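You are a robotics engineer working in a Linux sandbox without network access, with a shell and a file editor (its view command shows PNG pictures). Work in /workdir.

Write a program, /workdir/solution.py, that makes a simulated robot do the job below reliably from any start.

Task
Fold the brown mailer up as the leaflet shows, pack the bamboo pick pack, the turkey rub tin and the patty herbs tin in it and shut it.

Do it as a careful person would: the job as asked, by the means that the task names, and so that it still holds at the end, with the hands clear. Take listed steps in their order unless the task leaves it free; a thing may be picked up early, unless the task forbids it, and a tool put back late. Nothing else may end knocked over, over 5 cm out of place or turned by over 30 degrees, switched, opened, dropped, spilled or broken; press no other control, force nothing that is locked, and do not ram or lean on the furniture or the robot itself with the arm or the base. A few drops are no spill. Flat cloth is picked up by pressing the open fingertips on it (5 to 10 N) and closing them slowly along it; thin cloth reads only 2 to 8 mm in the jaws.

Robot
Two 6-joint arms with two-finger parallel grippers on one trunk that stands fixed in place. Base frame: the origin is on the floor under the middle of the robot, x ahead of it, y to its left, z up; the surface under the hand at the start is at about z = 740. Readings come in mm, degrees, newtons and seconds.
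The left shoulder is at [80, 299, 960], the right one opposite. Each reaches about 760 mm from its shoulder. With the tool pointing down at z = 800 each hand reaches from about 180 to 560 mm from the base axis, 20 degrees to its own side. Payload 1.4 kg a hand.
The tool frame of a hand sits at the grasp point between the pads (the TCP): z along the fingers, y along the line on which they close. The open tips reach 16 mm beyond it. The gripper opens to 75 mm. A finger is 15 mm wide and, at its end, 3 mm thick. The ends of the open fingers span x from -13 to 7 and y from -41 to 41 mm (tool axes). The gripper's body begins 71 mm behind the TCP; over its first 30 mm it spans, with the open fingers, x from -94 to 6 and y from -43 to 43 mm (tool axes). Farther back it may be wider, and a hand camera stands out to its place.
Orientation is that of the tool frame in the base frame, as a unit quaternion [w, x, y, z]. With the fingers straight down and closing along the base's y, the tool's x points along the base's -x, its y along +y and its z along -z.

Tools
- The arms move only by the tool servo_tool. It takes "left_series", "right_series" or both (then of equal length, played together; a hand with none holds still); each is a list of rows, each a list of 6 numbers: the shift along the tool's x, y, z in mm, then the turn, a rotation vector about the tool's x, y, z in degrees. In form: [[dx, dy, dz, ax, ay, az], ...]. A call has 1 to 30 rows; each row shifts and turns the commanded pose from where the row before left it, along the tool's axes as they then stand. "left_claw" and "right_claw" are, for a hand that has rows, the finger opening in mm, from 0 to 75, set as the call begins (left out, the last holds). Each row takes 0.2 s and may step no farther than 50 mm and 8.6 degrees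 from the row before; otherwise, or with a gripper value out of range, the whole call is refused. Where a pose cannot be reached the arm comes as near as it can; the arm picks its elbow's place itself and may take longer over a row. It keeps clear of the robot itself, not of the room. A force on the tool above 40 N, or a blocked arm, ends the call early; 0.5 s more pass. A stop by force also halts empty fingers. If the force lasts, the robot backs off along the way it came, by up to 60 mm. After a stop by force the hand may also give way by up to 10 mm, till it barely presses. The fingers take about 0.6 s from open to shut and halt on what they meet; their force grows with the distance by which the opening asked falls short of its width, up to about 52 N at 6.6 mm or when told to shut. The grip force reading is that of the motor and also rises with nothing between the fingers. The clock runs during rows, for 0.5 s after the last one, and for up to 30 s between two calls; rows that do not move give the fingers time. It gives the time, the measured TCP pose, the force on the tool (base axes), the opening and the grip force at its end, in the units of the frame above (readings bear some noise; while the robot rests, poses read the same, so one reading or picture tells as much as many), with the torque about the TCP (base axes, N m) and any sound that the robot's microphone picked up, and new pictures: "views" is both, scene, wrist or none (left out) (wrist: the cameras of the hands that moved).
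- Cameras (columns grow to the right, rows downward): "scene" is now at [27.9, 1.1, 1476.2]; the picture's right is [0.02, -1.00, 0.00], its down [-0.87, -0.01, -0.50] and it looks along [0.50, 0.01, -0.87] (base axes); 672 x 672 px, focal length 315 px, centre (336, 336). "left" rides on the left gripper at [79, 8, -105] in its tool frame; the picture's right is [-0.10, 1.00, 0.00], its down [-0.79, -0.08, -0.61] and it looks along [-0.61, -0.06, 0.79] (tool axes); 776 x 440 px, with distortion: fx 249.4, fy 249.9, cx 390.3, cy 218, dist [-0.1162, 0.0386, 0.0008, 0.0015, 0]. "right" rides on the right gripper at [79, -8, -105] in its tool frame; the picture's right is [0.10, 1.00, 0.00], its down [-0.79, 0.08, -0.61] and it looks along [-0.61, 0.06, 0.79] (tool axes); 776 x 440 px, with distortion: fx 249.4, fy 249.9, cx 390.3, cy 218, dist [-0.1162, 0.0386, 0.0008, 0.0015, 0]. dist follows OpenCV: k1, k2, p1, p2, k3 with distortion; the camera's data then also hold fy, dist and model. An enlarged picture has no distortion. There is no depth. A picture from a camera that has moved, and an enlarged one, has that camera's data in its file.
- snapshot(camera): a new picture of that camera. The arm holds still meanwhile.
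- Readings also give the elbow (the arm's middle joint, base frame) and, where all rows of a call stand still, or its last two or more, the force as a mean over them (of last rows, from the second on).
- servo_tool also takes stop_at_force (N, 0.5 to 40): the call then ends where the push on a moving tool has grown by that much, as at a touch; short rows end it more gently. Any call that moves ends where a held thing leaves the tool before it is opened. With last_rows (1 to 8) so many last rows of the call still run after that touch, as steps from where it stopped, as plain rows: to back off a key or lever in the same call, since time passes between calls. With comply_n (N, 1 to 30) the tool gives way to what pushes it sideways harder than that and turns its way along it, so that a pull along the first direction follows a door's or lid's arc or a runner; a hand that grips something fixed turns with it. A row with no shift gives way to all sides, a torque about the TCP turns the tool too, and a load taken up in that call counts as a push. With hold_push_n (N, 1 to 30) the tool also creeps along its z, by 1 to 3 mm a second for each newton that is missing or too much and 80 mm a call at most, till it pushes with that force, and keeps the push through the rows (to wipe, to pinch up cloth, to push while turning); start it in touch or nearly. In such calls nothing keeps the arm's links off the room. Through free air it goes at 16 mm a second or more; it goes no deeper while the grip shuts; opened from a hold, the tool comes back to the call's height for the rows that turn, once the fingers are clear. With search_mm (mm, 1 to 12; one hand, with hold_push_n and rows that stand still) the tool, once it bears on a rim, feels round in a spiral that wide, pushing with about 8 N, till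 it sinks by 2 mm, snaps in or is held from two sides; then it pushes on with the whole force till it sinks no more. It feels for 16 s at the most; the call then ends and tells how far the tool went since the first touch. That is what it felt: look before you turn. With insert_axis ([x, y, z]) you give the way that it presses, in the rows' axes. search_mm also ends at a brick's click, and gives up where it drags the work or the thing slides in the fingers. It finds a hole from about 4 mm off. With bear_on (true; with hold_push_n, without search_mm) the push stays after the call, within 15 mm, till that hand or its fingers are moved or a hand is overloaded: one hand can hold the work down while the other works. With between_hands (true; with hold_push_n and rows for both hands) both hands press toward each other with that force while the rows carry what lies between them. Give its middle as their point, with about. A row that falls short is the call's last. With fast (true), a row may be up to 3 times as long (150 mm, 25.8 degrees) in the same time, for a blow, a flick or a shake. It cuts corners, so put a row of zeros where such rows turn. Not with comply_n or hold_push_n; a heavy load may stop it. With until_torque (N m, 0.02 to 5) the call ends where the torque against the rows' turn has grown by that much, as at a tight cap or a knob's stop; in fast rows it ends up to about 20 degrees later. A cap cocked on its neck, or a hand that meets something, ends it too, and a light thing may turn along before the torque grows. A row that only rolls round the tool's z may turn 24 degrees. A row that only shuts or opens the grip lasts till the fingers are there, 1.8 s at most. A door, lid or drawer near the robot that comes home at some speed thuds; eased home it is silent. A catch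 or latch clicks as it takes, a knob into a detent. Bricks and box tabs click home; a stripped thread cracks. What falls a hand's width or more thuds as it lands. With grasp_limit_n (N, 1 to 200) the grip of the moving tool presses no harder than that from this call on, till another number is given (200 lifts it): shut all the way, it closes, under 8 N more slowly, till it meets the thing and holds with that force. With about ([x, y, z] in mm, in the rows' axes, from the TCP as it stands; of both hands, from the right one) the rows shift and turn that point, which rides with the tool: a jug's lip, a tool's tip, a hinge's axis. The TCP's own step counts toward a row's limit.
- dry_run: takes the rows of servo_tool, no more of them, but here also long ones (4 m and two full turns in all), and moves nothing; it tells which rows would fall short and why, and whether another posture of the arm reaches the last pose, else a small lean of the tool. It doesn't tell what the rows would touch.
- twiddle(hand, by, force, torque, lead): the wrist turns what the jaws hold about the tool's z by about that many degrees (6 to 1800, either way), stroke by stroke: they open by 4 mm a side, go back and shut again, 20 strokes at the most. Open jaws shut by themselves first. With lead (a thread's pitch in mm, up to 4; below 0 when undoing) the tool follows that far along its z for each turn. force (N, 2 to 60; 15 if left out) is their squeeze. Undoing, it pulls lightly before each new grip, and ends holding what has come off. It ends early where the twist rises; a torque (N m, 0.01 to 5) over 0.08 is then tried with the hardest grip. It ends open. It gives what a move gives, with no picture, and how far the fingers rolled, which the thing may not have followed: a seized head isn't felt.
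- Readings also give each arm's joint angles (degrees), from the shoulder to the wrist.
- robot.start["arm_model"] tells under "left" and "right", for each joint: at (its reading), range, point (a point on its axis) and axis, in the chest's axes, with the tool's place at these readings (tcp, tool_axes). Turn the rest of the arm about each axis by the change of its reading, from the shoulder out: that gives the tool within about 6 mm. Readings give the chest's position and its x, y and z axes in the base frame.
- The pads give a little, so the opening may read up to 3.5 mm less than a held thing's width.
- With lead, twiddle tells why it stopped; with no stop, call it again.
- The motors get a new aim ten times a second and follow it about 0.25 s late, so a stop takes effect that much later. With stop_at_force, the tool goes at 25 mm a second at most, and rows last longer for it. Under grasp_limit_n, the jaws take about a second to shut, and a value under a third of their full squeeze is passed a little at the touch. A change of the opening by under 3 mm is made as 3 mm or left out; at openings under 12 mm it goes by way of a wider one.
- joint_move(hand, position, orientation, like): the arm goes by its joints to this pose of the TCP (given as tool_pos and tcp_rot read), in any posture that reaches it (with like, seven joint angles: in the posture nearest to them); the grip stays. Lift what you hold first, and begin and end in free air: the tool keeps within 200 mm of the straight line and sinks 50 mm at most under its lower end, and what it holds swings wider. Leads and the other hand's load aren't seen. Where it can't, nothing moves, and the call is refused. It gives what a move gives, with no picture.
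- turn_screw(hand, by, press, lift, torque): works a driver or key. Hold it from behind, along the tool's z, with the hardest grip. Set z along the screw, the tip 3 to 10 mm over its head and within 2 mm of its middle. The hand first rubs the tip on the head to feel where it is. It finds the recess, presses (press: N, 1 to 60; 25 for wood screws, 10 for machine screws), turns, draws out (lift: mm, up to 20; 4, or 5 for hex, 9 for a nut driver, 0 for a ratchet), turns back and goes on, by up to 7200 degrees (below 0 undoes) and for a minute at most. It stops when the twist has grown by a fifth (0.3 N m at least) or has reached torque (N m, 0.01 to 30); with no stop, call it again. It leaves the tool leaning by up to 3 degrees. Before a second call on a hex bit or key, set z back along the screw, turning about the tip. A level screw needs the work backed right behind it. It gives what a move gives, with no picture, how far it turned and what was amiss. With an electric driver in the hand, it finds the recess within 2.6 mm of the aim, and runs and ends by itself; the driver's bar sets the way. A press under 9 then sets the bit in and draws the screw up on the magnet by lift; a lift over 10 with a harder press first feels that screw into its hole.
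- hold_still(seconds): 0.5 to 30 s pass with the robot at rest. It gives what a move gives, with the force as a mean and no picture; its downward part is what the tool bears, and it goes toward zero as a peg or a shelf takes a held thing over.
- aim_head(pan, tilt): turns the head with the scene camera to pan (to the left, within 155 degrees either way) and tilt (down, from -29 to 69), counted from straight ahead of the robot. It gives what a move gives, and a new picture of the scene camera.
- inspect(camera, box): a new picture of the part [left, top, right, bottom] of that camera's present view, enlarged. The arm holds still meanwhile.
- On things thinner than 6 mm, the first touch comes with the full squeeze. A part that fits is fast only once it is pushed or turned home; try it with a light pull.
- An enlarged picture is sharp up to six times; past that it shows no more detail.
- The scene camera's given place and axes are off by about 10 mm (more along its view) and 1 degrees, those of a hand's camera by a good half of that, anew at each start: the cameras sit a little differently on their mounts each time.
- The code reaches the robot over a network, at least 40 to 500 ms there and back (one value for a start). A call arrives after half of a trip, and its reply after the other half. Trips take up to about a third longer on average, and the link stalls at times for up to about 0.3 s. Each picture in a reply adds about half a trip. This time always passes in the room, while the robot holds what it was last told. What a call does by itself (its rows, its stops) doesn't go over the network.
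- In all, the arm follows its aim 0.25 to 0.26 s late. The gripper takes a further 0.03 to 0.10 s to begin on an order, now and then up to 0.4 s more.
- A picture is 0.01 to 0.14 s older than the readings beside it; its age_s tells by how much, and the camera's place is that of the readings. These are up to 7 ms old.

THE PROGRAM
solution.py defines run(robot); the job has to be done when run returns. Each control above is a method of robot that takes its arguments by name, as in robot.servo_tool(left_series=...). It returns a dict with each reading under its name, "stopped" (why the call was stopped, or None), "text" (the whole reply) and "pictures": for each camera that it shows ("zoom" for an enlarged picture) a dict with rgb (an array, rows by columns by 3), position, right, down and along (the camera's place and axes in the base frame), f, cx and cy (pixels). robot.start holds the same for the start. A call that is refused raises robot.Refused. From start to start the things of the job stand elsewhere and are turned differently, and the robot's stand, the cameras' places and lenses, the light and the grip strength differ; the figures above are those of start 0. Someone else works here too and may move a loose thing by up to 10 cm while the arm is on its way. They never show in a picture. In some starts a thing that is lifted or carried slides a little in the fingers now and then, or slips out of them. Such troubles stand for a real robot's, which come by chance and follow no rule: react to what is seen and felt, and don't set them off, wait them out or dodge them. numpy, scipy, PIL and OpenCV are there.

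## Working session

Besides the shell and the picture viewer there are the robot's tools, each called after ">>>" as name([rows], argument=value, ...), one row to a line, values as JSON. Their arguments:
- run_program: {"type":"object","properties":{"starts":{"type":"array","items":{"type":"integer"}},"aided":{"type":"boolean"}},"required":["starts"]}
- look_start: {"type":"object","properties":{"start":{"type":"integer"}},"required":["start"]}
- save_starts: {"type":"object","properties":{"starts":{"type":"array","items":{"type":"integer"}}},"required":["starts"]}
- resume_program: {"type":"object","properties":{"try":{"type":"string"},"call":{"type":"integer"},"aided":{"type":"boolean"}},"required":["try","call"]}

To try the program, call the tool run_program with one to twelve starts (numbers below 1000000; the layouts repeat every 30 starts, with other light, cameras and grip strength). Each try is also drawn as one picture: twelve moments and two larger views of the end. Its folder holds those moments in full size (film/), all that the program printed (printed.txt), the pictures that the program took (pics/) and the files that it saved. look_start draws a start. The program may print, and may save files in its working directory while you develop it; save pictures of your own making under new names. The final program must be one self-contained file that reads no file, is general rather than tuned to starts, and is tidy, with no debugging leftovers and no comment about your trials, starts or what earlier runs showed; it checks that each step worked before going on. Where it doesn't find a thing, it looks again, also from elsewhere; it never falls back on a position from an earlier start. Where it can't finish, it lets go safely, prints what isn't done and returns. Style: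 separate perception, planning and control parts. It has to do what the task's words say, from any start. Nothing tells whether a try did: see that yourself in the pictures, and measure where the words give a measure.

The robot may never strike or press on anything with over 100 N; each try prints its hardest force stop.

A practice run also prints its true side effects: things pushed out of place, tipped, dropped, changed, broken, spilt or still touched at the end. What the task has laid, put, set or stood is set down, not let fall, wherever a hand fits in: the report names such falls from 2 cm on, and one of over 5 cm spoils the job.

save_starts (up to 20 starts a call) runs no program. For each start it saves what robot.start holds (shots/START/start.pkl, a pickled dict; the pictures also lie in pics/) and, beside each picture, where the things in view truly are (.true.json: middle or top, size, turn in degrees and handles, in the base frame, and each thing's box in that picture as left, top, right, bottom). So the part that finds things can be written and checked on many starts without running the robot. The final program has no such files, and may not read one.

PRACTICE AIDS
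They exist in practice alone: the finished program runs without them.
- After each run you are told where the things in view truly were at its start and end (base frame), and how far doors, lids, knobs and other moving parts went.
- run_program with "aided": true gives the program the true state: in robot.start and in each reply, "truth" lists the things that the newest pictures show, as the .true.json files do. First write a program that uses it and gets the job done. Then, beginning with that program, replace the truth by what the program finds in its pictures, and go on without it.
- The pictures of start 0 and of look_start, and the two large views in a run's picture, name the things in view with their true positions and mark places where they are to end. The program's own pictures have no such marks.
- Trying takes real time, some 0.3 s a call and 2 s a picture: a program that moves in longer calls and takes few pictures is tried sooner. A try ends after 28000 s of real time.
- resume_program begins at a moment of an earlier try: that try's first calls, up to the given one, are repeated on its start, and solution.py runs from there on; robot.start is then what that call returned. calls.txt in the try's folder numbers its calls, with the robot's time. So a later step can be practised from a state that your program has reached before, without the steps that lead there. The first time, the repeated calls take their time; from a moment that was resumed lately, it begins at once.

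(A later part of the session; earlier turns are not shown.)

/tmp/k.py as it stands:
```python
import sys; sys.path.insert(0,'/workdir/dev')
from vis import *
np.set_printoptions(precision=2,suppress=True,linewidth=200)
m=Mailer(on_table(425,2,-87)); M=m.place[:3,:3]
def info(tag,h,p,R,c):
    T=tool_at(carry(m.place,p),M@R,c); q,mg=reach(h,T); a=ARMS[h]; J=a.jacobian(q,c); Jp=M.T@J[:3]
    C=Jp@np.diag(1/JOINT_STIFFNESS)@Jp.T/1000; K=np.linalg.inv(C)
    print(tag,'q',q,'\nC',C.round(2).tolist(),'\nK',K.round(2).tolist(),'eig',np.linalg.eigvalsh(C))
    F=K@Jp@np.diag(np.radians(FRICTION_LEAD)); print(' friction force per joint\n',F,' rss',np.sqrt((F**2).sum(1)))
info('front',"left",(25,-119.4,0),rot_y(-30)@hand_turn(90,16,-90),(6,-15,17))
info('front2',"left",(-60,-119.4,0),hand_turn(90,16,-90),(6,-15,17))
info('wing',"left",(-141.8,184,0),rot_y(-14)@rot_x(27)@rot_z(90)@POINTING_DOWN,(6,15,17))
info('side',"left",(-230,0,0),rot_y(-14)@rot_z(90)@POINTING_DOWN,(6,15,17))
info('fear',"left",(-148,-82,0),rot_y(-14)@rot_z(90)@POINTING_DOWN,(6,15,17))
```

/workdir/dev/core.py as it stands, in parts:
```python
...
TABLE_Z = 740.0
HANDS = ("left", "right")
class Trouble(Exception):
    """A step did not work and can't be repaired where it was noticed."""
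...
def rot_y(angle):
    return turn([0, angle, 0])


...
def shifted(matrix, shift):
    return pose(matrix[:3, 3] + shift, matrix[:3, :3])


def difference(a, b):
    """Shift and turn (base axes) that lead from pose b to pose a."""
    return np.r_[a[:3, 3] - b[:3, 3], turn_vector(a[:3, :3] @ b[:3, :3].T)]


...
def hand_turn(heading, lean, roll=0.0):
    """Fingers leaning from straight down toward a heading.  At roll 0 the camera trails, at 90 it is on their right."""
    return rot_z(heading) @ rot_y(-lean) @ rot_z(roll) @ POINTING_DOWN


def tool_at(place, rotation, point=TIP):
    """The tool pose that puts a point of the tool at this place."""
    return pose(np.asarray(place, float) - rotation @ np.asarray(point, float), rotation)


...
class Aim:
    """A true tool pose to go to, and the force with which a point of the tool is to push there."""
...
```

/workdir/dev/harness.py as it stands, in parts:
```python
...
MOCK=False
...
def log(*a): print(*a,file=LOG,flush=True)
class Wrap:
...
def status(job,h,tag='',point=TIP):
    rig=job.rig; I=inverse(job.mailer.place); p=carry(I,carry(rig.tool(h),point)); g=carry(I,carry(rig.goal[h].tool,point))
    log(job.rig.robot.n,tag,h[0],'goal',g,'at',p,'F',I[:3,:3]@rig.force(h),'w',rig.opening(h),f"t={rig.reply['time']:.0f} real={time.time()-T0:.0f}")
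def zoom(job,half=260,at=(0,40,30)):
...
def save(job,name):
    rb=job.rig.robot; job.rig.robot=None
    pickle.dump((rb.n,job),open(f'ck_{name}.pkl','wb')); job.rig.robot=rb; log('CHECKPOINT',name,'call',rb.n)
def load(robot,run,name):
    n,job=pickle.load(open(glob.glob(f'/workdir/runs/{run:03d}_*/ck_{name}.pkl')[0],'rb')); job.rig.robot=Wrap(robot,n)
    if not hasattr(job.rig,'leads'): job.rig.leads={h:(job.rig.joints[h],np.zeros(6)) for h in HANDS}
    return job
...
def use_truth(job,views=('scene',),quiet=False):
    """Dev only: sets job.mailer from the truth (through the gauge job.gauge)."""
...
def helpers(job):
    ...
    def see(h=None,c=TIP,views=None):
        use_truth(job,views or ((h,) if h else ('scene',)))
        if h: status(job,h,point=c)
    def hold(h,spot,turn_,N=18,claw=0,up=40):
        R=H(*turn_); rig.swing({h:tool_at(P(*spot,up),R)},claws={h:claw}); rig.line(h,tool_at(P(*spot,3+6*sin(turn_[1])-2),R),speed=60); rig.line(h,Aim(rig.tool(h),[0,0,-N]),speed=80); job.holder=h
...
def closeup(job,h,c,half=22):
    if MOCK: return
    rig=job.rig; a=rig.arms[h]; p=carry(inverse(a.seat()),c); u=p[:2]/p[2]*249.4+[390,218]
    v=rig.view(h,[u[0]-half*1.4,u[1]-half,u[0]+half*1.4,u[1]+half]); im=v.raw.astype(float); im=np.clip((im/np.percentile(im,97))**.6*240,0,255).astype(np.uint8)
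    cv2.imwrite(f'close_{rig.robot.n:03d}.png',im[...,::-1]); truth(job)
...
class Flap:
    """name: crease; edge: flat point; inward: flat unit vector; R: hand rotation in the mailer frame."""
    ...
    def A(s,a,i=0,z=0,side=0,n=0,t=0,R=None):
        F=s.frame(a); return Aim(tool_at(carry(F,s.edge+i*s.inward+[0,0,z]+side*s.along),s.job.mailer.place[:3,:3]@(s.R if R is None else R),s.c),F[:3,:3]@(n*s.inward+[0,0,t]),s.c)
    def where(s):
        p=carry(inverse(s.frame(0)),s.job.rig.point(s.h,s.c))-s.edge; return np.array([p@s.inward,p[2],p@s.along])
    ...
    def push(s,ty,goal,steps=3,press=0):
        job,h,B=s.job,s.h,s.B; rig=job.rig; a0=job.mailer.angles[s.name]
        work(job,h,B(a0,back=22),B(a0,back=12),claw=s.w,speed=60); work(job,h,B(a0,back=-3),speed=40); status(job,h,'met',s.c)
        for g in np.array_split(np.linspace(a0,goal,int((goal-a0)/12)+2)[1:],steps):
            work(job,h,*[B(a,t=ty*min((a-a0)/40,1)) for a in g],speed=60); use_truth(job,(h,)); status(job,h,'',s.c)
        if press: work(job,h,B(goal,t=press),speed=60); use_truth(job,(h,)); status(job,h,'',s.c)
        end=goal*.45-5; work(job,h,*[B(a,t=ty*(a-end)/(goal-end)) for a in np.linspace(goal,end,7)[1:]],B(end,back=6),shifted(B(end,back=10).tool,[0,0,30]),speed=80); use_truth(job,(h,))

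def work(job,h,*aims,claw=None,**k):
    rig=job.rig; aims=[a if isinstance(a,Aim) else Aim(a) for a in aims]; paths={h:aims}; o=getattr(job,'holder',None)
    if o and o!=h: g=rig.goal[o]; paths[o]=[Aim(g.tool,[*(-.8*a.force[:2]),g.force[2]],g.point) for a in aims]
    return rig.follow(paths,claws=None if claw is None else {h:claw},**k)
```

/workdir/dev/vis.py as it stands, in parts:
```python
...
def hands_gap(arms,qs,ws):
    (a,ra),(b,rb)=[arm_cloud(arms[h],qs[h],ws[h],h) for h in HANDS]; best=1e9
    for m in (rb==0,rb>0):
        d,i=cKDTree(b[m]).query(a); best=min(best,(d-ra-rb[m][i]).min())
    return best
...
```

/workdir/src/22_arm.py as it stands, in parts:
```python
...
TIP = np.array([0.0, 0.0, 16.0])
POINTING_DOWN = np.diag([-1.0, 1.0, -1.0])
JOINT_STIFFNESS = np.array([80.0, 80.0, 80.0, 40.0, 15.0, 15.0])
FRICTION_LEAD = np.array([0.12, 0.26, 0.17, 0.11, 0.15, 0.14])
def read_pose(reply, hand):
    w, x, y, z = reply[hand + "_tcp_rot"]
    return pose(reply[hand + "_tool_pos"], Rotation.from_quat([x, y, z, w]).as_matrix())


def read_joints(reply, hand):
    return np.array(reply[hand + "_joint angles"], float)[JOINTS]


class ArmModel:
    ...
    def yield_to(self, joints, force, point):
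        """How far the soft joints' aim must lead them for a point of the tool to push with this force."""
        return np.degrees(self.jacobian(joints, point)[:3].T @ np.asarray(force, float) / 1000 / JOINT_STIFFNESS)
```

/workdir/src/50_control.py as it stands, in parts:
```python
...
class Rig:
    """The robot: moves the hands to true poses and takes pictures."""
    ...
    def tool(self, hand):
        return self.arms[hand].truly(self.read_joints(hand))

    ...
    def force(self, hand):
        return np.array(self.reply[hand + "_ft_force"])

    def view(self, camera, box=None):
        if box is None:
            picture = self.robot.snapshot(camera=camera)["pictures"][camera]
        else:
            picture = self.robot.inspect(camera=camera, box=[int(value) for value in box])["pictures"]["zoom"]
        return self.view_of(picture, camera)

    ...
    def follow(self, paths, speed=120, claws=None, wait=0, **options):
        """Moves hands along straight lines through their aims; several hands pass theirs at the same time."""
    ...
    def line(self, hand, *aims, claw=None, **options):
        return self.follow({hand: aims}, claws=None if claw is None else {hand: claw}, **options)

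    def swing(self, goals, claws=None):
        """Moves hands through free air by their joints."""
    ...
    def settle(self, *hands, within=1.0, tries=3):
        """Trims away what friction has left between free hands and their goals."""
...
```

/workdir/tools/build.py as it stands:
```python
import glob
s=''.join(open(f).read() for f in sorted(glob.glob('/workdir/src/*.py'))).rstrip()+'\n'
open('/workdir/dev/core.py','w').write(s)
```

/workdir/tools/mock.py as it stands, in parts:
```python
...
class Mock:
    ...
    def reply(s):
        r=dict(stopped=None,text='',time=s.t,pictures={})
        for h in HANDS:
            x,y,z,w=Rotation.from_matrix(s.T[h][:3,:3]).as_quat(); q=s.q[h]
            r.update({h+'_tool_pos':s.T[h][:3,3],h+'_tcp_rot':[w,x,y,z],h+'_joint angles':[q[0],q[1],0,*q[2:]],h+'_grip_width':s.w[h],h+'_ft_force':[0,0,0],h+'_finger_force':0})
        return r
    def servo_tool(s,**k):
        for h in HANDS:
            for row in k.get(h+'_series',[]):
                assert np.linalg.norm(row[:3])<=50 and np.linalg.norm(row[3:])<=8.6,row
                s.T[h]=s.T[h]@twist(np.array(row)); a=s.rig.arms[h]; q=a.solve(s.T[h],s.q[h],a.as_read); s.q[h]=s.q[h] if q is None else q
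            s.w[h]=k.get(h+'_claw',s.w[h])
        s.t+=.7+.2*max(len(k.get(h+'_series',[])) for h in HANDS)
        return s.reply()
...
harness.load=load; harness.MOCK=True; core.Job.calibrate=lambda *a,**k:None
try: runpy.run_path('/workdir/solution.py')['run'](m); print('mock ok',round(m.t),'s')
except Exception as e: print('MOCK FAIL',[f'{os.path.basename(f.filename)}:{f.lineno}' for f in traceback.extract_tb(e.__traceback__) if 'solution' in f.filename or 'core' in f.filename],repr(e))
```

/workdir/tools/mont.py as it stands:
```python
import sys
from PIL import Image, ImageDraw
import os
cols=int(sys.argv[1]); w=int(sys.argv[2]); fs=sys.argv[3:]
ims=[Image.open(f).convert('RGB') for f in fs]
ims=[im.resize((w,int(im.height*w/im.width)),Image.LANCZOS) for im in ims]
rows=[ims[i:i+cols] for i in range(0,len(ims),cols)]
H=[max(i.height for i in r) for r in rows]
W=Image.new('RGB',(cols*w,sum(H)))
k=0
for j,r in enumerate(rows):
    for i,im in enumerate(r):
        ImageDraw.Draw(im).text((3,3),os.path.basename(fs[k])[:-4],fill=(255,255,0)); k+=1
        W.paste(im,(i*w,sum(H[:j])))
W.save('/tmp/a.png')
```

```bash
cd /workdir; cat > /tmp/s.py <<'EOF'
import pickle,numpy as np
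np.set_printoptions(precision=2,suppress=True,linewidth=200)
D=pickle.load(open('/workdir/runs/033_start14/data.pkl','rb'))
for h,c in (('left','b'),('right','g')):
    d=[x for x in D if x[0]==h]
    e=np.array([np.radians(x[3]-x[2]) for x in d]); t=np.array([(x[6]*np.array([1e-3]*3+[1]*3)[:,None]).T@-np.r_[x[4],x[5]] for x in d])
    for j in range(6):
        p=np.polyfit(e[:,j],t[:,j],1); print(h,j,p,np.std(np.polyval(p,e[:,j])-t[:,j]).round(2),np.degrees(e[:,j]).min().round(1),np.degrees(e[:,j]).max().round(1))
    if h=='left':
        o=np.argsort(e[:,3])[::3]; print(np.degrees(e[o,3]),t[o,3],sep='\n')
for x in D[0:90:6]: print(x[1][1],-x[4],x[5],x[7][:3,3])
EOF
python3 /tmp/s.py
```

```text
left 0 [57.73 -0.01] 0.33 -1.0 1.4
left 1 [75.59  0.61] 0.74 -1.1 6.9
left 2 [78.6  -0.38] 0.61 -0.3 4.4
left 3 [10.5   0.02] 0.26 -2.6 11.7
left 4 [ 9.65 -0.03] 0.12 -3.0 8.5
left 5 [8.78 0.  ] 0.04 -0.8 3.3
[-2.58 -1.92 -1.   -0.72 -0.28 -0.15  0.12  0.27  0.65  1.16  3.33  5.6   7.66  8.19 11.1 ]
[-0.07 -0.47 -0.06 -0.54  0.03 -0.19 -0.21 -0.11 -0.07  0.15  0.75  0.67  1.03  1.82  2.12]
right 0 [68.12 -0.2 ] 0.3 -1.0 1.0
right 1 [78.3   0.02] 0.6 -0.5 7.0
right 2 [72.89  0.25] 0.62 -0.7 4.2
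right 3 [10.51  0.07] 0.3 -1.8 12.5
right 4 [11.13 -0.03] 0.13 -2.5 7.7
right 5 [ 8.66 -0.02] 0.05 -0.9 3.8
free [ 3.2 -0.2  0.2] [-0.05 -0.03 -0.05] [450.77 349.94 805.03]
[ -2.2   -0.9  -23.38] [ -4.1  -0.5 -21.5] [ 0.   -0.16 -0.09] [446.76 350.23 752.68]
[  2.3   -1.57 -15.96] [ -0.5  -0.3 -12. ] [ 0.03 -0.02 -0.04] [449.8  348.75 755.45]
[ -0.11   3.69 -15.36] [ -0.6   2.7 -11.7] [ 0.   -0.06  0.  ] [449.36 353.73 755.67]
[ -3.49   1.12 -18.19] [ -3.5   0.7 -19.6] [-0.02 -0.17 -0.01] [448.16 352.07 754.4 ]
free [-0.3 -0.6 -0.9] [0.04 0.09 0.02] [465.87 338.49 801.67]
[  0.9    2.25 -12.75] [  3.1   0.7 -14.3] [-0.05 -0.03  0.  ] [464.97 341.42 755.48]
[  2.2    1.26 -13.78] [ 2.2  1.1 -8.8] [-0.05  0.01 -0.04] [464.99 338.86 755.55]
[  4.21  -0.31 -22.34] [  4.8  -0.7 -20.6] [-0.13  0.02 -0.01] [464.66 338.54 753.5 ]
[  1.02   2.22 -14.58] [  1.6  -0.1 -14.1] [-0.11 -0.01  0.  ] [464.9  341.45 755.38]
free [0.8 1.  0.3] [ 0.02 -0.04  0.04] [411.59 346.47 800.63]
[  1.07   2.58 -12.29] [ 3.2  2.4 -8.2] [ 0.05 -0.05  0.  ] [409.18 347.77 752.17]
[ -4.8    3.58 -21.98] [ -0.6   2.6 -15.5] [-0.09 -0.13 -0.01] [403.08 348.12 746.77]
[ -1.43  -0.48 -12.07] [  4.8  -0.8 -11.3] [ 0.03 -0.06 -0.01] [408.55 344.16 751.21]
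[  1.48   3.48 -22.41] [  5.8   2.8 -17.2] [ 0.02 -0.02 -0.02] [406.61 348.26 748.77]
```

```bash
cd /workdir
python3 - <<'EOF'
import re
s=open('src/22_arm.py').read()
s=s.replace("[80.0, 80.0, 80.0, 40.0, 15.0, 15.0]","[80.0, 80.0, 80.0, 10.0, 10.0, 10.0]")
open('src/22_arm.py','w').write(s)
s=open('src/50_control.py').read()
s=s.replace('''    def view(self, camera, box=None):''','''    def push(self, hand, point=TIP):
        """The force with which a point of the tool pushes, from how far the soft joints trail their aims."""
        joints = self.read_joints(hand)
        per_newton = np.stack([self.arms[hand].yield_to(joints, axis, point) for axis in np.eye(3)], 1)
        return np.linalg.lstsq(per_newton, self.leads[hand][0] - joints, rcond=None)[0]

    def view(self, camera, box=None):''')
open('src/50_control.py','w').write(s)
s=open('dev/harness.py').read()
s=s.replace("'F',I[:3,:3]@rig.force(h)","'push',I[:3,:3]@rig.push(h,point)")
open('dev/harness.py','w').write(s)
EOF
python3 tools/build.py; python3 /tmp/k.py | grep -v "^ \[\|friction"
cat > solution.py <<'EOF'
import sys; sys.path.insert(0,'/workdir/dev')
from harness import *
@quiet
def run(robot):
    job=load(robot,16,'centred'); rig,P,H,see,hold,lift=helpers(job); h='left'; M=job.mailer.place[:3,:3]
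    hold('right',(20,21),(174,35,-90),24); see('right',views=('scene',)); save(job,'held')
    for n in (6,8,11):
        R=rot_y(-25)@hand_turn(90,14,-90)
        f=Flap(job,'left','front',(-25,-119.4),(0,1),R,w=40); A=f.A
        log('TRY',n)
        rig.swing({h:A(0,-12,30).tool},claws={h:40}); work(job,h,A(0,-10,-1),speed=60); rig.settle(h,within=1.5); rig.trim[h]*=0
        work(job,h,A(0,4,-1),speed=30); w0=f.where(); log('  touch',w0,M.T@rig.push(h,f.c))
        work(job,h,A(0,w0[0]+.3*n,-1,w0[2],n,0),speed=60); w0=f.where(); log('  engaged',w0,M.T@rig.push(h,f.c)); closeup(job,h,f.c)
        for a in (4,8,12,18,24,30,36):
            work(job,h,A(a,w0[0],w0[1],w0[2],n,min(4.4,.4*a)),speed=60); d=f.where()-w0
            new=np.degrees(np.arctan2(d[1],f.r-d[0])); short=f.r-np.hypot(d[1],f.r-d[0])
            use_truth(job,(h,),True); log(f'  goal {a} a={new:.0f} true={job.mailer.angles["front"]:.0f} short={short:.1f} side={d[2]:.1f}',M.T@rig.push(h,f.c),job.mailer.place[:2,3])
            if short>12 and not MOCK: break
        else:
            work(job,h,A(20,w0[0],w0[1],w0[2],n*.7,0),A(14,-14,0,w0[2])); use_truth(job,(h,)); save(job,'pried'); return
        work(job,h,rig.tool(h)); work(job,h,shifted(rig.tool(h),[-30,0,15])); use_truth(job,(h,))
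EOF
python3 tools/mock.py
```

```text
front q [ 53.75  31.89 124.81 -10.31  88.12 -28.36] 
C [[8.03, 1.47, 4.05], [1.47, 6.7, 2.77], [4.05, 2.77, 3.71]] 
K [[0.32, 0.11, -0.43], [0.11, 0.25, -0.31], [-0.43, -0.31, 0.97]] eig [ 0.78  5.75 11.91]
front2 q [ 54.78  35.92 113.46  21.91 103.49 -33.25] 
C [[8.41, 1.98, 0.65], [1.98, 5.77, 1.66], [0.65, 1.66, 1.97]] 
K [[0.13, -0.04, -0.01], [-0.04, 0.24, -0.19], [-0.01, -0.19, 0.67]] eig [1.34 5.09 9.72]
wing q [13.29 59.86 68.32 21.96 85.45 20.88] 
C [[7.43, -0.02, 1.68], [-0.02, 8.43, 4.61], [1.68, 4.61, 5.58]] 
K [[0.15, 0.05, -0.09], [0.05, 0.23, -0.2], [-0.09, -0.2, 0.37]] eig [ 1.84  7.56 12.05]
side q [ 5.12 43.56 98.37 36.05 76.15  8.36] 
C [[5.1, 0.37, 0.8], [0.37, 9.25, 0.52], [0.8, 0.52, 2.06]] 
K [[0.21, -0.0, -0.08], [-0.0, 0.11, -0.03], [-0.08, -0.03, 0.52]] eig [1.84 5.24 9.33]
fear q [ 20.67  33.7  117.06  23.51  77.21  24.31] 
C [[5.24, 1.66, 1.19], [1.66, 8.94, 0.48], [1.19, 0.48, 1.64]] 
K [[0.24, -0.04, -0.16], [-0.04, 0.12, -0.01], [-0.16, -0.01, 0.73]] eig [1.28 4.86 9.67]
mock ok 23 s
```

>>> resume_program(try="016_start14", call=86, aided=true)

```text
start 14: the program ran to its end; ended at 194 s after 54 calls; force stops 0; side effects: kit is still touched; picture: runs/034_start14/film.png
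truly, at the start (base frame, mm): brown mailer middle [439.0, 76.0, 741.0], turned -91.0 degrees; bamboo pick pack middle [556.0, -266.0, 749.0], turned -41.0 degrees; brown mailer inside top [443.0, 76.0, 743.0], turned -91.0 degrees; turkey rub tin middle [604.0, 272.0, 750.0], turned 77.0 degrees; patty herbs tin middle [692.0, 356.0, 750.0], turned 65.0 degrees; brown mailer right front ear middle [350.0, -42.0, 741.0], turned to -0.0 degrees (shut 90.0, open 0.0); brown mailer left inner wall middle [444.0, 275.0, 741.0], turned to 0.0 degrees (shut 90.0, open 0.0); brown mailer left front ear middle [356.0, 198.0, 741.0], turned to -0.0 degrees (shut 90.0, open 0.0); brown mailer left wall top middle [443.0, 241.0, 741.0], turned to 0.0 degrees (shut 90.0, open 0.0); brown mailer right inner wall middle [434.0, -123.0, 741.0], turned to 0.0 degrees (shut 90.0, open 0.0); brown mailer right wall top middle [435.0, -89.0, 741.0], turned to 0.0 degrees (shut 90.0, open 0.0); brown mailer left outer wall middle [443.0, 206.0, 741.0], turned to -0.0 degrees (shut 90.0, open 0.0); brown mailer right outer wall middle [436.0, -54.0, 741.0], turned to -0.0 degrees (shut 90.0, open 0.0); brown mailer front wall middle [352.0, 78.0, 741.0], turned to -0.0 degrees (shut 90.0, open 0.0); brown mailer left back ear middle [529.0, 194.0, 741.0], turned to 0.0 degrees (shut 90.0, open 0.0); brown mailer right back ear middle [523.0, -46.0, 741.0], turned to 0.0 degrees (shut 90.0, open 0.0)
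truly, at the end (base frame, mm): brown mailer middle [450.0, 32.0, 741.0], turned -94.0 degrees; bamboo pick pack middle [556.0, -266.0, 749.0], turned -41.0 degrees; brown mailer inside top [454.0, 31.0, 743.0], turned -94.0 degrees; turkey rub tin middle [604.0, 272.0, 750.0], turned 77.0 degrees; patty herbs tin middle [692.0, 356.0, 750.0], turned 65.0 degrees; brown mailer front wall middle [363.0, 38.0, 742.0], turned to 0.0 degrees (shut 90.0, open 0.0); brown mailer right outer wall middle [440.0, -98.0, 742.0], turned to 0.0 degrees (shut 90.0, open 0.0); brown mailer back wall middle [538.0, 25.0, 742.0], turned to 0.0 degrees (shut 90.0, open 0.0); brown mailer right front ear middle [355.0, -81.0, 742.0], turned to 0.0 degrees (shut 90.0, open 0.0); brown mailer right back ear middle [528.0, -94.0, 742.0], turned to 0.0 degrees (shut 90.0, open 0.0); brown mailer right wall top middle [438.0, -133.0, 742.0], turned to 0.0 degrees (shut 90.0, open 0.0); brown mailer left front ear middle [373.0, 158.0, 742.0], turned to 0.0 degrees (shut 90.0, open 0.0); brown mailer right inner wall middle [435.0, -167.0, 742.0], turned to 0.0 degrees (shut 90.0, open 0.0); brown mailer left outer wall middle [460.0, 161.0, 742.0], turned to 0.0 degrees (shut 90.0, open 0.0); brown mailer lid middle [624.0, 18.0, 741.0], turned to -0.0 degrees (shut 90.0, open 0.0); brown mailer left back ear middle [546.0, 145.0, 742.0], turned to 0.0 degrees (shut 90.0, open 0.0)
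truly, parts that move: brown mailer right front ear turns from 90 (shut) to 0 (open) degrees: -0 at the start, -0 to -0 on the way, 0 at the end; brown mailer left inner wall turns from 90 (shut) to 0 (open) degrees: 0 at the start, 0 to 0 on the way, 0 at the end; brown mailer left front ear turns from 90 (shut) to 0 (open) degrees: -0 at the start, -0 to -0 on the way, 0 at the end; brown mailer left wall top turns from 90 (shut) to 0 (open) degrees: 0 at the start, 0 to 0 on the way, 0 at the end; brown mailer right inner wall turns from 90 (shut) to 0 (open) degrees: 0 at the start, 0 to 0 on the way, 0 at the end; brown mailer right wall top turns from 90 (shut) to 0 (open) degrees: 0 at the start, 0 to 0 on the way, 0 at the end; brown mailer left outer wall turns from 90 (shut) to 0 (open) degrees: -0 at the start, -0 to -0 on the way, 0 at the end; brown mailer right outer wall turns from 90 (shut) to 0 (open) degrees: -0 at the start, -0 to -0 on the way, 0 at the end
```

```bash
cd /workdir; cut -c1-170 runs/034_start14/log.txt | grep -v " box "; python3 tools/mont.py 3 380 runs/034_start14/close*.png
```

```text
   T 90 [424.5   1.8] -86.8 z 741.0 tilt 0 
90  r goal [19.6 17.   5.1] at [22.3 10.5 -4.7] push [  1.3  -0.4 -21.5] w 0.0 t=146 real=7
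CHECKPOINT held call 90
TRY 6
  touch [ 0.2 -1.8  0.1] [-0.3  0.7 -0.1]
  engaged [ 3.  -1.6  1.8] [0.2 5.8 0.2]
  goal 4 a=4 true=3 short=1.0 side=-0.0 [-0.3  5.6  1.8] [424.5   1.8]
  !! 98 servo_tool stopped in row 1 (right hand): the arm was blocked (hand on something outside); the commanded pose is now the measured one []
  goal 8 a=5 true=0 short=-5.3 side=1.7 [0. 0. 0.] [424.5   1.8]
  goal 12 a=89 true=0 short=13.4 side=-21.5 [ 0.6 -0.3 -0.9] [403.8   6.4]
   T 105 [414.6   8.5] -87.4 z 741.0 tilt 0 
TRY 8
  touch [ 4.2 -0.8  0.3] [-0.3  0.1 -0. ]
  engaged [ 66.4  25.5 -11.7] [-0.8 -1.8  1.2]
  goal 4 a=101 true=0 short=22.6 side=-14.1 [ 0.1 -0.6 -1.1] [409.9  12.9]
   T 117 [427.5  15.9] -91.2 z 741.0 tilt 0 
TRY 11
  touch [ 2.9 -0.4  1.9] [ 0.4  0.3 -1.3]
  engaged [ 90.7  46.7 -16.5] [ 0.7  0.2 -1.9]
  goal 4 a=119 true=0 short=-2.3 side=-8.6 [ 0.3  0.  -1.9] [407.7  20.5]
  goal 8 a=125 true=0 short=-10.6 side=-8.6 [ 0.2 -0.5 -0.6] [403.8  22.6]
  goal 12 a=128 true=0 short=-14.6 side=-11.6 [ 0.1 -0.4 -0.7] [402.4  23. ]
  goal 18 a=131 true=0 short=-12.9 side=-9.5 [ 0.8  0.9 -2.5] [402.4  23. ]
  goal 24 a=138 true=0 short=-4.5 side=-5.9 [ 0.5  0.3 -1.7] [402.4  23. ]
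  goal 30 a=145 true=0 short=2.2 side=-4.0 [ 0.7  0.6 -2.1] [402.4  23. ]
  goal 36 a=154 true=0 short=10.8 side=-1.5 [ 0.9  0.8 -2.2] [402.4  23. ]
   T 140 [436.8  26. ] -94.9 z 742.0 tilt 0 
CHECKPOINT pried call 140
```

View /tmp/a.png

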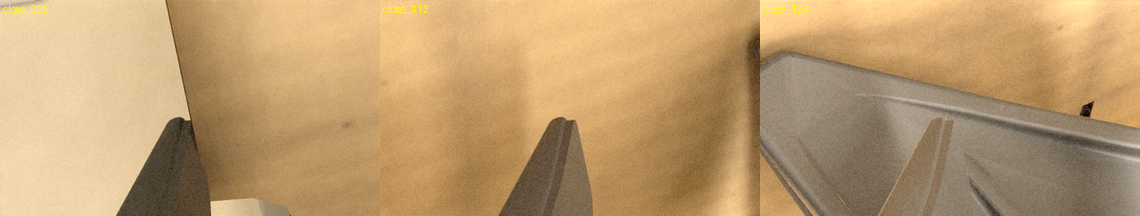

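```bash
cd /workdir; cat > solution.py <<'EOF'
import sys; sys.path.insert(0,'/workdir/dev')
from harness import *
@quiet
def run(robot):
    job=load(robot,16,'centred'); rig=job.rig; h='right'; a=rig.arms[h]
    def off(): d=difference(rig.sent[h],read_pose(rig.reply,h)); return f'{np.linalg.norm(d[:3]):.0f}mm {np.linalg.norm(d[3:]):.1f}deg q={rig.leads[h][0]-rig.read_joints(h)} ft={np.linalg.norm(rig.force(h)):.0f} t={rig.reply["time"]:.1f}'
    def down(turn_,x=450):
        T=tool_at([x,-340,TABLE_Z+2],hand_turn(*turn_)); rig.line(h,shifted(rig.tool(h),[0,0,30])); rig.swing({h:shifted(T,[0,0,40])},claws={h:0}); rig.line(h,T,speed=60); return rig.tool(h)
    def seq(tag,T,forces,**k):
        last=off()
        for f in forces:
            if not rig.line(h,Aim(T,f),**k): log(tag,'STOP at',f,'before:',last); return
            last=off()
        log(tag,'no stop',last)
    T=down((84,35,-90)); seq('lean up',T,[[0,0,-N] for N in range(10,37,3)])
    T=down((84,35,-90)); seq('lean side',T,[[0,0,-24]]+[[-k,0,-24] for k in (2,4,4,4.2,4.2,2,0,-2,-4)])
    T=down((84,35,-90)); seq('lean stay',T,[[0,0,-24]]*3,wait=12)
    T=down((0,0,0)); seq('vertical',T,[[0,0,-N] for N in range(15,37,5)])
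    T=down((0,0,0)); seq('vertical side',T,[[0,0,-24]]+[[k,0,-24] for k in range(2,17,2)])
    T=down((0,0,0)); seq('vertical side2',T,[[0,0,-24]]+[[0,k,-24] for k in range(2,17,2)])
    T=down((0,0,0)); seq('vertical slow',T,[[0,0,-18],[10,0,-18],[-6,0,-18]],speed=12)
    rig.line(h,shifted(rig.tool(h),[0,0,30]))
EOF
python3 tools/mock.py
```

```text
mock ok 102 s
```

>>> resume_program(try="016_start14", call=86)

```text
start 14: the program ran to its end; ended at 234 s after 70 calls; force stops 0; side effects: none; picture: runs/035_start14/film.png
truly, at the start (base frame, mm): brown mailer middle [439.0, 76.0, 741.0], turned -91.0 degrees; bamboo pick pack middle [556.0, -266.0, 749.0], turned -41.0 degrees; brown mailer inside top [443.0, 76.0, 743.0], turned -91.0 degrees; turkey rub tin middle [604.0, 272.0, 750.0], turned 77.0 degrees; patty herbs tin middle [692.0, 356.0, 750.0], turned 65.0 degrees; brown mailer right front ear middle [350.0, -42.0, 741.0], turned to -0.0 degrees (shut 90.0, open 0.0); brown mailer left inner wall middle [444.0, 275.0, 741.0], turned to 0.0 degrees (shut 90.0, open 0.0); brown mailer left front ear middle [356.0, 198.0, 741.0], turned to -0.0 degrees (shut 90.0, open 0.0); brown mailer left wall top middle [443.0, 241.0, 741.0], turned to 0.0 degrees (shut 90.0, open 0.0); brown mailer right inner wall middle [434.0, -123.0, 741.0], turned to 0.0 degrees (shut 90.0, open 0.0); brown mailer right wall top middle [435.0, -89.0, 741.0], turned to 0.0 degrees (shut 90.0, open 0.0); brown mailer left outer wall middle [443.0, 206.0, 741.0], turned to -0.0 degrees (shut 90.0, open 0.0); brown mailer right outer wall middle [436.0, -54.0, 741.0], turned to -0.0 degrees (shut 90.0, open 0.0); brown mailer front wall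 middle [352.0, 78.0, 741.0], turned to -0.0 degrees (shut 90.0, open 0.0); brown mailer left back ear middle [529.0, 194.0, 741.0], turned to 0.0 degrees (shut 90.0, open 0.0); brown mailer right back ear middle [523.0, -46.0, 741.0], turned to 0.0 degrees (shut 90.0, open 0.0)
truly, at the end (base frame, mm): brown mailer middle [439.0, 8.0, 742.0], turned -86.0 degrees; bamboo pick pack middle [556.0, -266.0, 749.0], turned -41.0 degrees; brown mailer inside top [443.0, 8.0, 743.0], turned -86.0 degrees; turkey rub tin middle [604.0, 272.0, 750.0], turned 77.0 degrees; patty herbs tin middle [692.0, 356.0, 750.0], turned 65.0 degrees; brown mailer right inner wall middle [452.0, -191.0, 742.0], turned to 0.0 degrees (shut 90.0, open 0.0); brown mailer right wall top middle [450.0, -157.0, 742.0], turned to 0.0 degrees (shut 90.0, open 0.0); brown mailer right outer wall middle [448.0, -122.0, 742.0], turned to -0.0 degrees (shut 90.0, open 0.0); brown mailer right front ear middle [360.0, -118.0, 742.0], turned to 0.0 degrees (shut 90.0, open 0.0); brown mailer right back ear middle [533.0, -106.0, 742.0], turned to 0.0 degrees (shut 90.0, open 0.0); brown mailer right lid wing middle [621.0, -90.0, 742.0], turned to 0.0 degrees (shut 90.0, open 0.0); brown mailer left inner wall middle [425.0, 206.0, 742.0], turned to 0.0 degrees (shut 90.0, open 0.0); brown mailer left wall top middle [427.0, 172.0, 742.0], turned to 0.0 degrees (shut 90.0, open 0.0); brown mailer front wall middle [351.0, 2.0, 742.0], turned to 0.0 degrees (shut 90.0, open 0.0); brown mailer back wall middle [526.0, 14.0, 742.0], turned to -0.0 degrees (shut 90.0, open 0.0); brown mailer left front ear middle [344.0, 121.0, 742.0], turned to 0.0 degrees (shut 90.0, open 0.0)
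truly, parts that move: brown mailer right front ear turns from 90 (shut) to 0 (open) degrees: -0 at the start, -0 to -0 on the way, 0 at the end; brown mailer left inner wall turns from 90 (shut) to 0 (open) degrees: 0 at the start, 0 to 0 on the way, 0 at the end; brown mailer left front ear turns from 90 (shut) to 0 (open) degrees: -0 at the start, -0 to -0 on the way, 0 at the end; brown mailer left wall top turns from 90 (shut) to 0 (open) degrees: 0 at the start, 0 to 0 on the way, 0 at the end; brown mailer right inner wall turns from 90 (shut) to 0 (open) degrees: 0 at the start, 0 to 0 on the way, 0 at the end; brown mailer right wall top turns from 90 (shut) to 0 (open) degrees: 0 at the start, 0 to 0 on the way, 0 at the end; brown mailer left outer wall turns from 90 (shut) to 0 (open) degrees: -0 at the start, -0 to -0 on the way, 0 at the end; brown mailer right outer wall turns from 90 (shut) to 0 (open) degrees: -0 at the start, -0 to -0 on the way, -0 at the end
```

```bash
cd /workdir; cut -c1-200 runs/035_start14/log.txt | sed 's/the arm was blocked.*//'
```

```text
lean up no stop 108mm 17.8deg q=[  0.2   8.5   3.1 -10.2  17.   -4.7] ft=30 t=152.5
lean side no stop 70mm 13.3deg q=[  0.2   5.4   1.5 -11.9  10.9  -3.2] ft=21 t=165.9
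lean stay no stop 79mm 12.6deg q=[ 0.1  5.9  2.4 -7.3 12.1 -3. ] ft=22 t=180.3
vertical no stop 87mm 9.1deg q=[ 0.2  8.4  4.3 -3.9 -0.  -0.1] ft=31 t=189.4
vertical side no stop 105mm 23.7deg q=[  0.2   3.8  -1.3 -25.6  -1.2  -0.1] ft=25 t=202.3
vertical side2 no stop 98mm 17.9deg q=[  4.1   6.    3.5  -0.8 -14.9   3.7] ft=26 t=214.6
vertical slow no stop 81mm 16.0deg q=[-0.1  5.6  2.9  7.   0.5 -0. ] ft=17 t=232.2
```

```bash
cd /workdir; python3 - <<'EOF'
s=open('tools/mock.py').read()
s=s.replace("        s.t+=.7+","        if os.environ.get('GAP'): import vis; print('gap',s.rig.robot.n,round(vis.hands_gap(s.rig.arms,s.q,s.w)),{h[0]:s.T[h][:3,3].round() for h in HANDS},{h[0]:s.q[h].round() for h in HANDS})\n        s.t+=.7+")
s=s.replace("runpy.run_path('/workdir/solution.py')","runpy.run_path(sys.argv[1] if len(sys.argv)>1 else '/workdir/solution.py')")
open('tools/mock.py','w').write(s)
EOF
GAP=1 python3 tools/mock.py /workdir/runs/034_start14/solution.py | head -14; grep -n "^9[0-9] " runs/034_start14/calls.txt;  grep -n "^11[0-6] " runs/030_start14/calls.txt
```

```text
gap 87 417 {'l': array([280., 408., 965.]), 'r': array([459., -10., 801.])} {'l': array([-21.,   0., 108.,  69.,  92., -21.]), 'r': array([23., 50., 84., 24., 57., 31.])}
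gap 88 432 {'l': array([280., 408., 965.]), 'r': array([457., -11., 764.])} {'l': array([-21.,   0., 108.,  69.,  92., -21.]), 'r': array([23., 55., 85., 19., 57., 31.])}
gap 89 478 {'l': array([280., 408., 965.]), 'r': array([394., -80., 664.])} {'l': array([-21.,   0., 108.,  69.,  92., -21.]), 'r': array([23., 63., 89., 25., 72., 27.])}
gap 90 95 {'l': array([317.,  15., 800.]), 'r': array([394., -80., 664.])} {'l': array([ 51.,  21., 129.,  -2.,  88., -32.]), 'r': array([23., 63., 89., 25., 72., 27.])}
gap 91 86 {'l': array([319.,  16., 769.]), 'r': array([394., -80., 664.])} {'l': array([ 50.,  27., 130.,  -9.,  88., -32.]), 'r': array([23., 63., 89., 25., 72., 27.])}
gap 92 85 {'l': array([320.,  15., 771.]), 'r': array([394., -80., 664.])} {'l': array([ 50.,  26., 130.,  -9.,  88., -32.]), 'r': array([23., 63., 89., 25., 72., 27.])}
gap 93 78 {'l': array([335.,  16., 770.]), 'r': array([394., -80., 664.])} {'l': array([ 48.,  28., 128.,  -7.,  87., -34.]), 'r': array([23., 63., 89., 25., 72., 27.])}
gap 94 61 {'l': array([376.,  12., 793.]), 'r': array([357., -82., 665.])} {'l': array([ 47.,  27., 126., -13.,  92., -36.]), 'r': array([24., 63., 91., 31., 70., 27.])}
gap 95 56 {'l': array([427.,   5., 818.]), 'r': array([356., -82., 665.])} {'l': array([ 42.,  30., 115.,  -5.,  90., -40.]), 'r': array([24., 63., 91., 31., 70., 27.])}
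gap 96 54 {'l': array([434.,   1., 827.]), 'r': array([354., -82., 665.])} {'l': array([ 42.,  29., 115.,  -6.,  90., -40.]), 'r': array([24., 64., 91., 31., 70., 27.])}
gap 97 52 {'l': array([441.,  -0., 834.]), 'r': array([352., -82., 665.])} {'l': array([ 42.,  29., 114.,  -6.,  90., -40.]), 'r': array([24., 64., 91., 31., 69., 27.])}
gap 98 52 {'l': array([442.,   3., 832.]), 'r': array([350., -82., 665.])} {'l': array([ 41.,  29., 114.,  -6.,  90., -41.]), 'r': array([25., 64., 91., 32., 69., 27.])}
gap 99 52 {'l': array([443.,   5., 829.]), 'r': array([349., -82., 665.])} {'l': array([ 41.,  30., 113.,  -5.,  90., -41.]), 'r': array([25., 64., 91., 32., 69., 27.])}
gap 100 53 {'l': array([444.,   7., 826.]), 'r': array([348., -82., 665.])} {'l': array([ 41.,  30., 113.,  -5.,  90., -41.]), 'r': array([25., 64., 91., 32., 69., 27.])}
90:90 146.2 s inspect
91:91 149.8 s servo_tool
92:92 151.1 s servo_tool
93:93 152.4 s servo_tool
94:94 153.4 s servo_tool
95:95 153.6 s inspect
96:96 154.5 s servo_tool
97:97 154.7 s snapshot
98:98 156.1 s servo_tool
99:99 157.2 s hold_still
110:110 162.4 s servo_tool
111:111 162.5 s snapshot
112:112 163.8 s servo_tool
113:113 164.0 s snapshot
114:114 165.8 s servo_tool
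115:115 167.0 s hold_still
116:116 167.1 s snapshot
```

```bash
cd /workdir; python3 - <<'EOF'
s=open('solution.py').read()
i=s.index("    T=down((84,35,-90)); seq('lean up'")
s=s[:i].replace("[x,-340,TABLE_Z+2]","[x,-15,TABLE_Z+5]")+'''    T=down((87,35,-90)); seq('lean up',T,[[0,0,-N] for N in range(16,37,2)])
    T=down((87,35,-90)); seq('lean side',T,[[0,0,-24]]+[[-k,0,-24] for k in (2,4,4.8,5,5.2,5.4,6,7)])
    T=down((87,35,-90)); seq('lean 18',T,[[0,0,-18]]+[[-k,0,-18] for k in (2,4,4.8,5,5.2,5.4)])
    T=down((40,10,-40)); seq('steep',T,[[0,0,-N] for N in range(20,39,3)])
    T=down((87,35,-90)); rig.line(h,Aim(T,[0,0,-24])); log(off())
    for k in range(4): rig.follow({h:[Aim(T,[-4-.2*k,0,-24])],'left':[shifted(rig.goal['left'].tool,[10,0,0])]},speed=20); log('both',off())
    rig.line(h,shifted(rig.tool(h),[0,0,30]))
'''
open('solution.py','w').write(s)
EOF
python3 tools/mock.py
```

```text
mock ok 72 s
```

>>> resume_program(try="016_start14", call=86)

```text
start 14: the program ran to its end; ended at 205 s after 52 calls; force stops 0; side effects: none; picture: runs/036_start14/film.png
truly, at the start (base frame, mm): brown mailer middle [439.0, 76.0, 741.0], turned -91.0 degrees; bamboo pick pack middle [556.0, -266.0, 749.0], turned -41.0 degrees; brown mailer inside top [443.0, 76.0, 743.0], turned -91.0 degrees; turkey rub tin middle [604.0, 272.0, 750.0], turned 77.0 degrees; patty herbs tin middle [692.0, 356.0, 750.0], turned 65.0 degrees; brown mailer right front ear middle [350.0, -42.0, 741.0], turned to -0.0 degrees (shut 90.0, open 0.0); brown mailer left inner wall middle [444.0, 275.0, 741.0], turned to 0.0 degrees (shut 90.0, open 0.0); brown mailer left front ear middle [356.0, 198.0, 741.0], turned to -0.0 degrees (shut 90.0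, open 0.0); brown mailer left wall top middle [443.0, 241.0, 741.0], turned to 0.0 degrees (shut 90.0, open 0.0); brown mailer right inner wall middle [434.0, -123.0, 741.0], turned to 0.0 degrees (shut 90.0, open 0.0); brown mailer right wall top middle [435.0, -89.0, 741.0], turned to 0.0 degrees (shut 90.0, open 0.0); brown mailer left outer wall middle [443.0, 206.0, 741.0], turned to -0.0 degrees (shut 90.0, open 0.0); brown mailer right outer wall middle [436.0, -54.0, 741.0], turned to -0.0 degrees (shut 90.0, open 0.0); brown mailer front wall middle [352.0, 78.0, 741.0], turned to -0.0 degrees (shut 90.0, open 0.0); brown mailer left back ear middle [529.0, 194.0, 741.0], turned to 0.0 degrees (shut 90.0, open 0.0); brown mailer right back ear middle [523.0, -46.0, 741.0], turned to 0.0 degrees (shut 90.0, open 0.0)
truly, at the end (base frame, mm): brown mailer middle [436.0, 12.0, 741.0], turned -86.0 degrees; bamboo pick pack middle [556.0, -266.0, 749.0], turned -41.0 degrees; brown mailer inside top [440.0, 12.0, 743.0], turned -86.0 degrees; turkey rub tin middle [604.0, 272.0, 750.0], turned 77.0 degrees; patty herbs tin middle [692.0, 356.0, 750.0], turned 65.0 degrees; brown mailer back wall middle [524.0, 18.0, 741.0], turned to -0.0 degrees (shut 90.0, open 0.0); brown mailer right outer wall middle [444.0, -118.0, 742.0], turned to 0.0 degrees (shut 90.0, open 0.0); brown mailer front wall middle [348.0, 6.0, 742.0], turned to 0.0 degrees (shut 90.0, open 0.0); brown mailer right back ear middle [530.0, -102.0, 742.0], turned to 0.0 degrees (shut 90.0, open 0.0); brown mailer right front ear middle [357.0, -114.0, 742.0], turned to 0.0 degrees (shut 90.0, open 0.0); brown mailer right wall top middle [447.0, -153.0, 742.0], turned to 0.0 degrees (shut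 90.0, open 0.0); brown mailer left outer wall middle [427.0, 141.0, 742.0], turned to 0.0 degrees (shut 90.0, open 0.0); brown mailer lid middle [610.0, 23.0, 741.0], turned to 0.0 degrees (shut 90.0, open 0.0); brown mailer right inner wall middle [449.0, -187.0, 742.0], turned to 0.0 degrees (shut 90.0, open 0.0); brown mailer left back ear middle [514.0, 137.0, 742.0], turned to 0.0 degrees (shut 90.0, open 0.0); brown mailer right lid wing middle [618.0, -87.0, 742.0], turned to 0.0 degrees (shut 90.0, open 0.0)
truly, parts that move: brown mailer right front ear turns from 90 (shut) to 0 (open) degrees: -0 at the start, -0 to -0 on the way, 0 at the end; brown mailer left inner wall turns from 90 (shut) to 0 (open) degrees: 0 at the start, 0 to 0 on the way, 0 at the end; brown mailer left front ear turns from 90 (shut) to 0 (open) degrees: -0 at the start, -0 to -0 on the way, 0 at the end; brown mailer left wall top turns from 90 (shut) to 0 (open) degrees: 0 at the start, 0 to 0 on the way, 0 at the end; brown mailer right inner wall turns from 90 (shut) to 0 (open) degrees: 0 at the start, 0 to 0 on the way, 0 at the end; brown mailer right wall top turns from 90 (shut) to 0 (open) degrees: 0 at the start, 0 to 0 on the way, 0 at the end; brown mailer left outer wall turns from 90 (shut) to 0 (open) degrees: -0 at the start, -0 to -0 on the way, 0 at the end; brown mailer right outer wall turns from 90 (shut) to 0 (open) degrees: -0 at the start, -0 to -0 on the way, 0 at the end
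```

```bash
cd /workdir; cut -c1-200 runs/036_start14/log.txt | sed 's/the arm was blocked.*//'
```

```text
  !! 98 servo_tool stopped in row 1 (right hand): 
lean up STOP at [0, 0, -32] before: 157mm 27.2deg q=[-0.3  9.1  4.6  7.8 17.5 -4.4] ft=26 t=152.9
  !! 107 servo_tool stopped in row 1 (right hand): 
lean side STOP at [-5, 0, -24] before: 143mm 25.1deg q=[ 0.5  7.5  5.4 10.2 11.3 -3.4] ft=26 t=162.9
lean 18 no stop 117mm 20.8deg q=[ 0.7  6.   4.3  9.4  8.  -2.3] ft=20 t=175.6
  !! 126 servo_tool stopped in row 1 (right hand): 
steep STOP at [0, 0, -32] before: 121mm 18.2deg q=[-0.5  8.5  5.   3.6  4.  -1. ] ft=29 t=184.0
124mm 21.0deg q=[-0.1  6.8  4.4  4.5 14.5 -3.3] ft=25 t=191.9
both 139mm 24.4deg q=[ 0.4  7.3  5.2  9.1 12.8 -3.4] ft=26 t=193.2
both 140mm 24.8deg q=[ 0.4  7.5  4.7 10.  12.6 -3.4] ft=26 t=194.5
  !! 134 servo_tool stopped in row 3 (right hand): 
both 0mm 0.0deg q=[0. 0. 0. 0. 0. 0.] ft=2 t=197.4
  !! 136 servo_tool stopped in row 20 (right hand): 
both 0mm 0.0deg q=[0. 0. 0. 0. 0. 0.] ft=2 t=203.9
```

```bash
cd /workdir
cp runs/034_start14/solution.py solution.py; python3 - <<'EOF'
s=open('solution.py').read()
s=s.replace("(174,35,-90),24)","(174,35,-90),19)").replace("for n in (6,8,11)","for n in (6,8)").replace("rot_y(-25)@","rot_y(-15)@").replace("(-25,-119.4)","(-30,-119.4)")
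s=s.replace("if short>12 and","if abs(short)>12 and")
open('solution.py','w').write(s)
s=open('dev/harness.py').read()
s=s.replace("*(-.8*a.force[:2])","*(-.55*a.force[:2])").replace("    return rig.follow(paths,claws=None if claw is None else {h:claw},**k)","    if not rig.follow(paths,claws=None if claw is None else {h:claw},**k): raise Trouble('stopped')")
open('dev/harness.py','w').write(s)
EOF
python3 tools/mock.py
```

```text
mock ok 23 s
```

>>> resume_program(try="016_start14", call=86, aided=true)

```text
start 14: the program ran to its end; ended at 172 s after 35 calls; force stops 0; side effects: kit is still touched; picture: runs/037_start14/film.png
truly, at the start (base frame, mm): brown mailer middle [439.0, 76.0, 741.0], turned -91.0 degrees; bamboo pick pack middle [556.0, -266.0, 749.0], turned -41.0 degrees; brown mailer inside top [443.0, 76.0, 743.0], turned -91.0 degrees; turkey rub tin middle [604.0, 272.0, 750.0], turned 77.0 degrees; patty herbs tin middle [692.0, 356.0, 750.0], turned 65.0 degrees; brown mailer right front ear middle [350.0, -42.0, 741.0], turned to -0.0 degrees (shut 90.0, open 0.0); brown mailer left inner wall middle [444.0, 275.0, 741.0], turned to 0.0 degrees (shut 90.0, open 0.0); brown mailer left front ear middle [356.0, 198.0, 741.0], turned to -0.0 degrees (shut 90.0, open 0.0); brown mailer left wall top middle [443.0, 241.0, 741.0], turned to 0.0 degrees (shut 90.0, open 0.0); brown mailer right inner wall middle [434.0, -123.0, 741.0], turned to 0.0 degrees (shut 90.0, open 0.0); brown mailer right wall top middle [435.0, -89.0, 741.0], turned to 0.0 degrees (shut 90.0, open 0.0); brown mailer left outer wall middle [443.0, 206.0, 741.0], turned to -0.0 degrees (shut 90.0, open 0.0); brown mailer right outer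 wall middle [436.0, -54.0, 741.0], turned to -0.0 degrees (shut 90.0, open 0.0); brown mailer front wall middle [352.0, 78.0, 741.0], turned to -0.0 degrees (shut 90.0, open 0.0); brown mailer left back ear middle [529.0, 194.0, 741.0], turned to 0.0 degrees (shut 90.0, open 0.0); brown mailer right back ear middle [523.0, -46.0, 741.0], turned to 0.0 degrees (shut 90.0, open 0.0)
truly, at the end (base frame, mm): brown mailer middle [440.0, 6.0, 741.0], turned -87.0 degrees; bamboo pick pack middle [556.0, -266.0, 749.0], turned -41.0 degrees; brown mailer inside top [444.0, 7.0, 743.0], turned -87.0 degrees; turkey rub tin middle [604.0, 272.0, 750.0], turned 77.0 degrees; patty herbs tin middle [692.0, 356.0, 750.0], turned 65.0 degrees; brown mailer back wall middle [528.0, 11.0, 742.0], turned to 0.0 degrees (shut 90.0, open 0.0); brown mailer front wall middle [352.0, 1.0, 742.0], turned to 0.1 degrees (shut 90.0, open 0.0); brown mailer right outer wall middle [447.0, -123.0, 742.0], turned to 0.1 degrees (shut 90.0, open 0.0); brown mailer right back ear middle [533.0, -108.0, 742.0], turned to 0.0 degrees (shut 90.0, open 0.0); brown mailer left front ear middle [346.0, 121.0, 742.0], turned to 0.0 degrees (shut 90.0, open 0.0); brown mailer right wall top middle [449.0, -158.0, 742.0], turned to 0.0 degrees (shut 90.0, open 0.0); brown mailer right front ear middle [360.0, -118.0, 742.0], turned to 0.0 degrees (shut 90.0, open 0.0); brown mailer left outer wall middle [432.0, 136.0, 742.0], turned to 0.1 degrees (shut 90.0, open 0.0); brown mailer lid middle [614.0, 16.0, 742.0], turned to -0.0 degrees (shut 90.0, open 0.0); brown mailer left back ear middle [519.0, 131.0, 742.0], turned to 0.1 degrees (shut 90.0, open 0.0); brown mailer right inner wall middle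 [451.0, -192.0, 742.0], turned to 0.0 degrees (shut 90.0, open 0.0)
truly, parts that move: brown mailer right front ear turns from 90 (shut) to 0 (open) degrees: -0 at the start, -0 to -0 on the way, 0 at the end; brown mailer left inner wall turns from 90 (shut) to 0 (open) degrees: 0 at the start, 0 to 0 on the way, 0 at the end; brown mailer left front ear turns from 90 (shut) to 0 (open) degrees: -0 at the start, -0 to -0 on the way, 0 at the end; brown mailer left wall top turns from 90 (shut) to 0 (open) degrees: 0 at the start, 0 to 0 on the way, 0 at the end; brown mailer right inner wall turns from 90 (shut) to 0 (open) degrees: 0 at the start, 0 to 0 on the way, 0 at the end; brown mailer right wall top turns from 90 (shut) to 0 (open) degrees: 0 at the start, 0 to 0 on the way, 0 at the end; brown mailer left outer wall turns from 90 (shut) to 0 (open) degrees: -0 at the start, -0 to 0.1 on the way, 0.1 at the end; brown mailer right outer wall turns from 90 (shut) to 0 (open) degrees: -0 at the start, -0 to 0.1 on the way, 0.1 at the end
```

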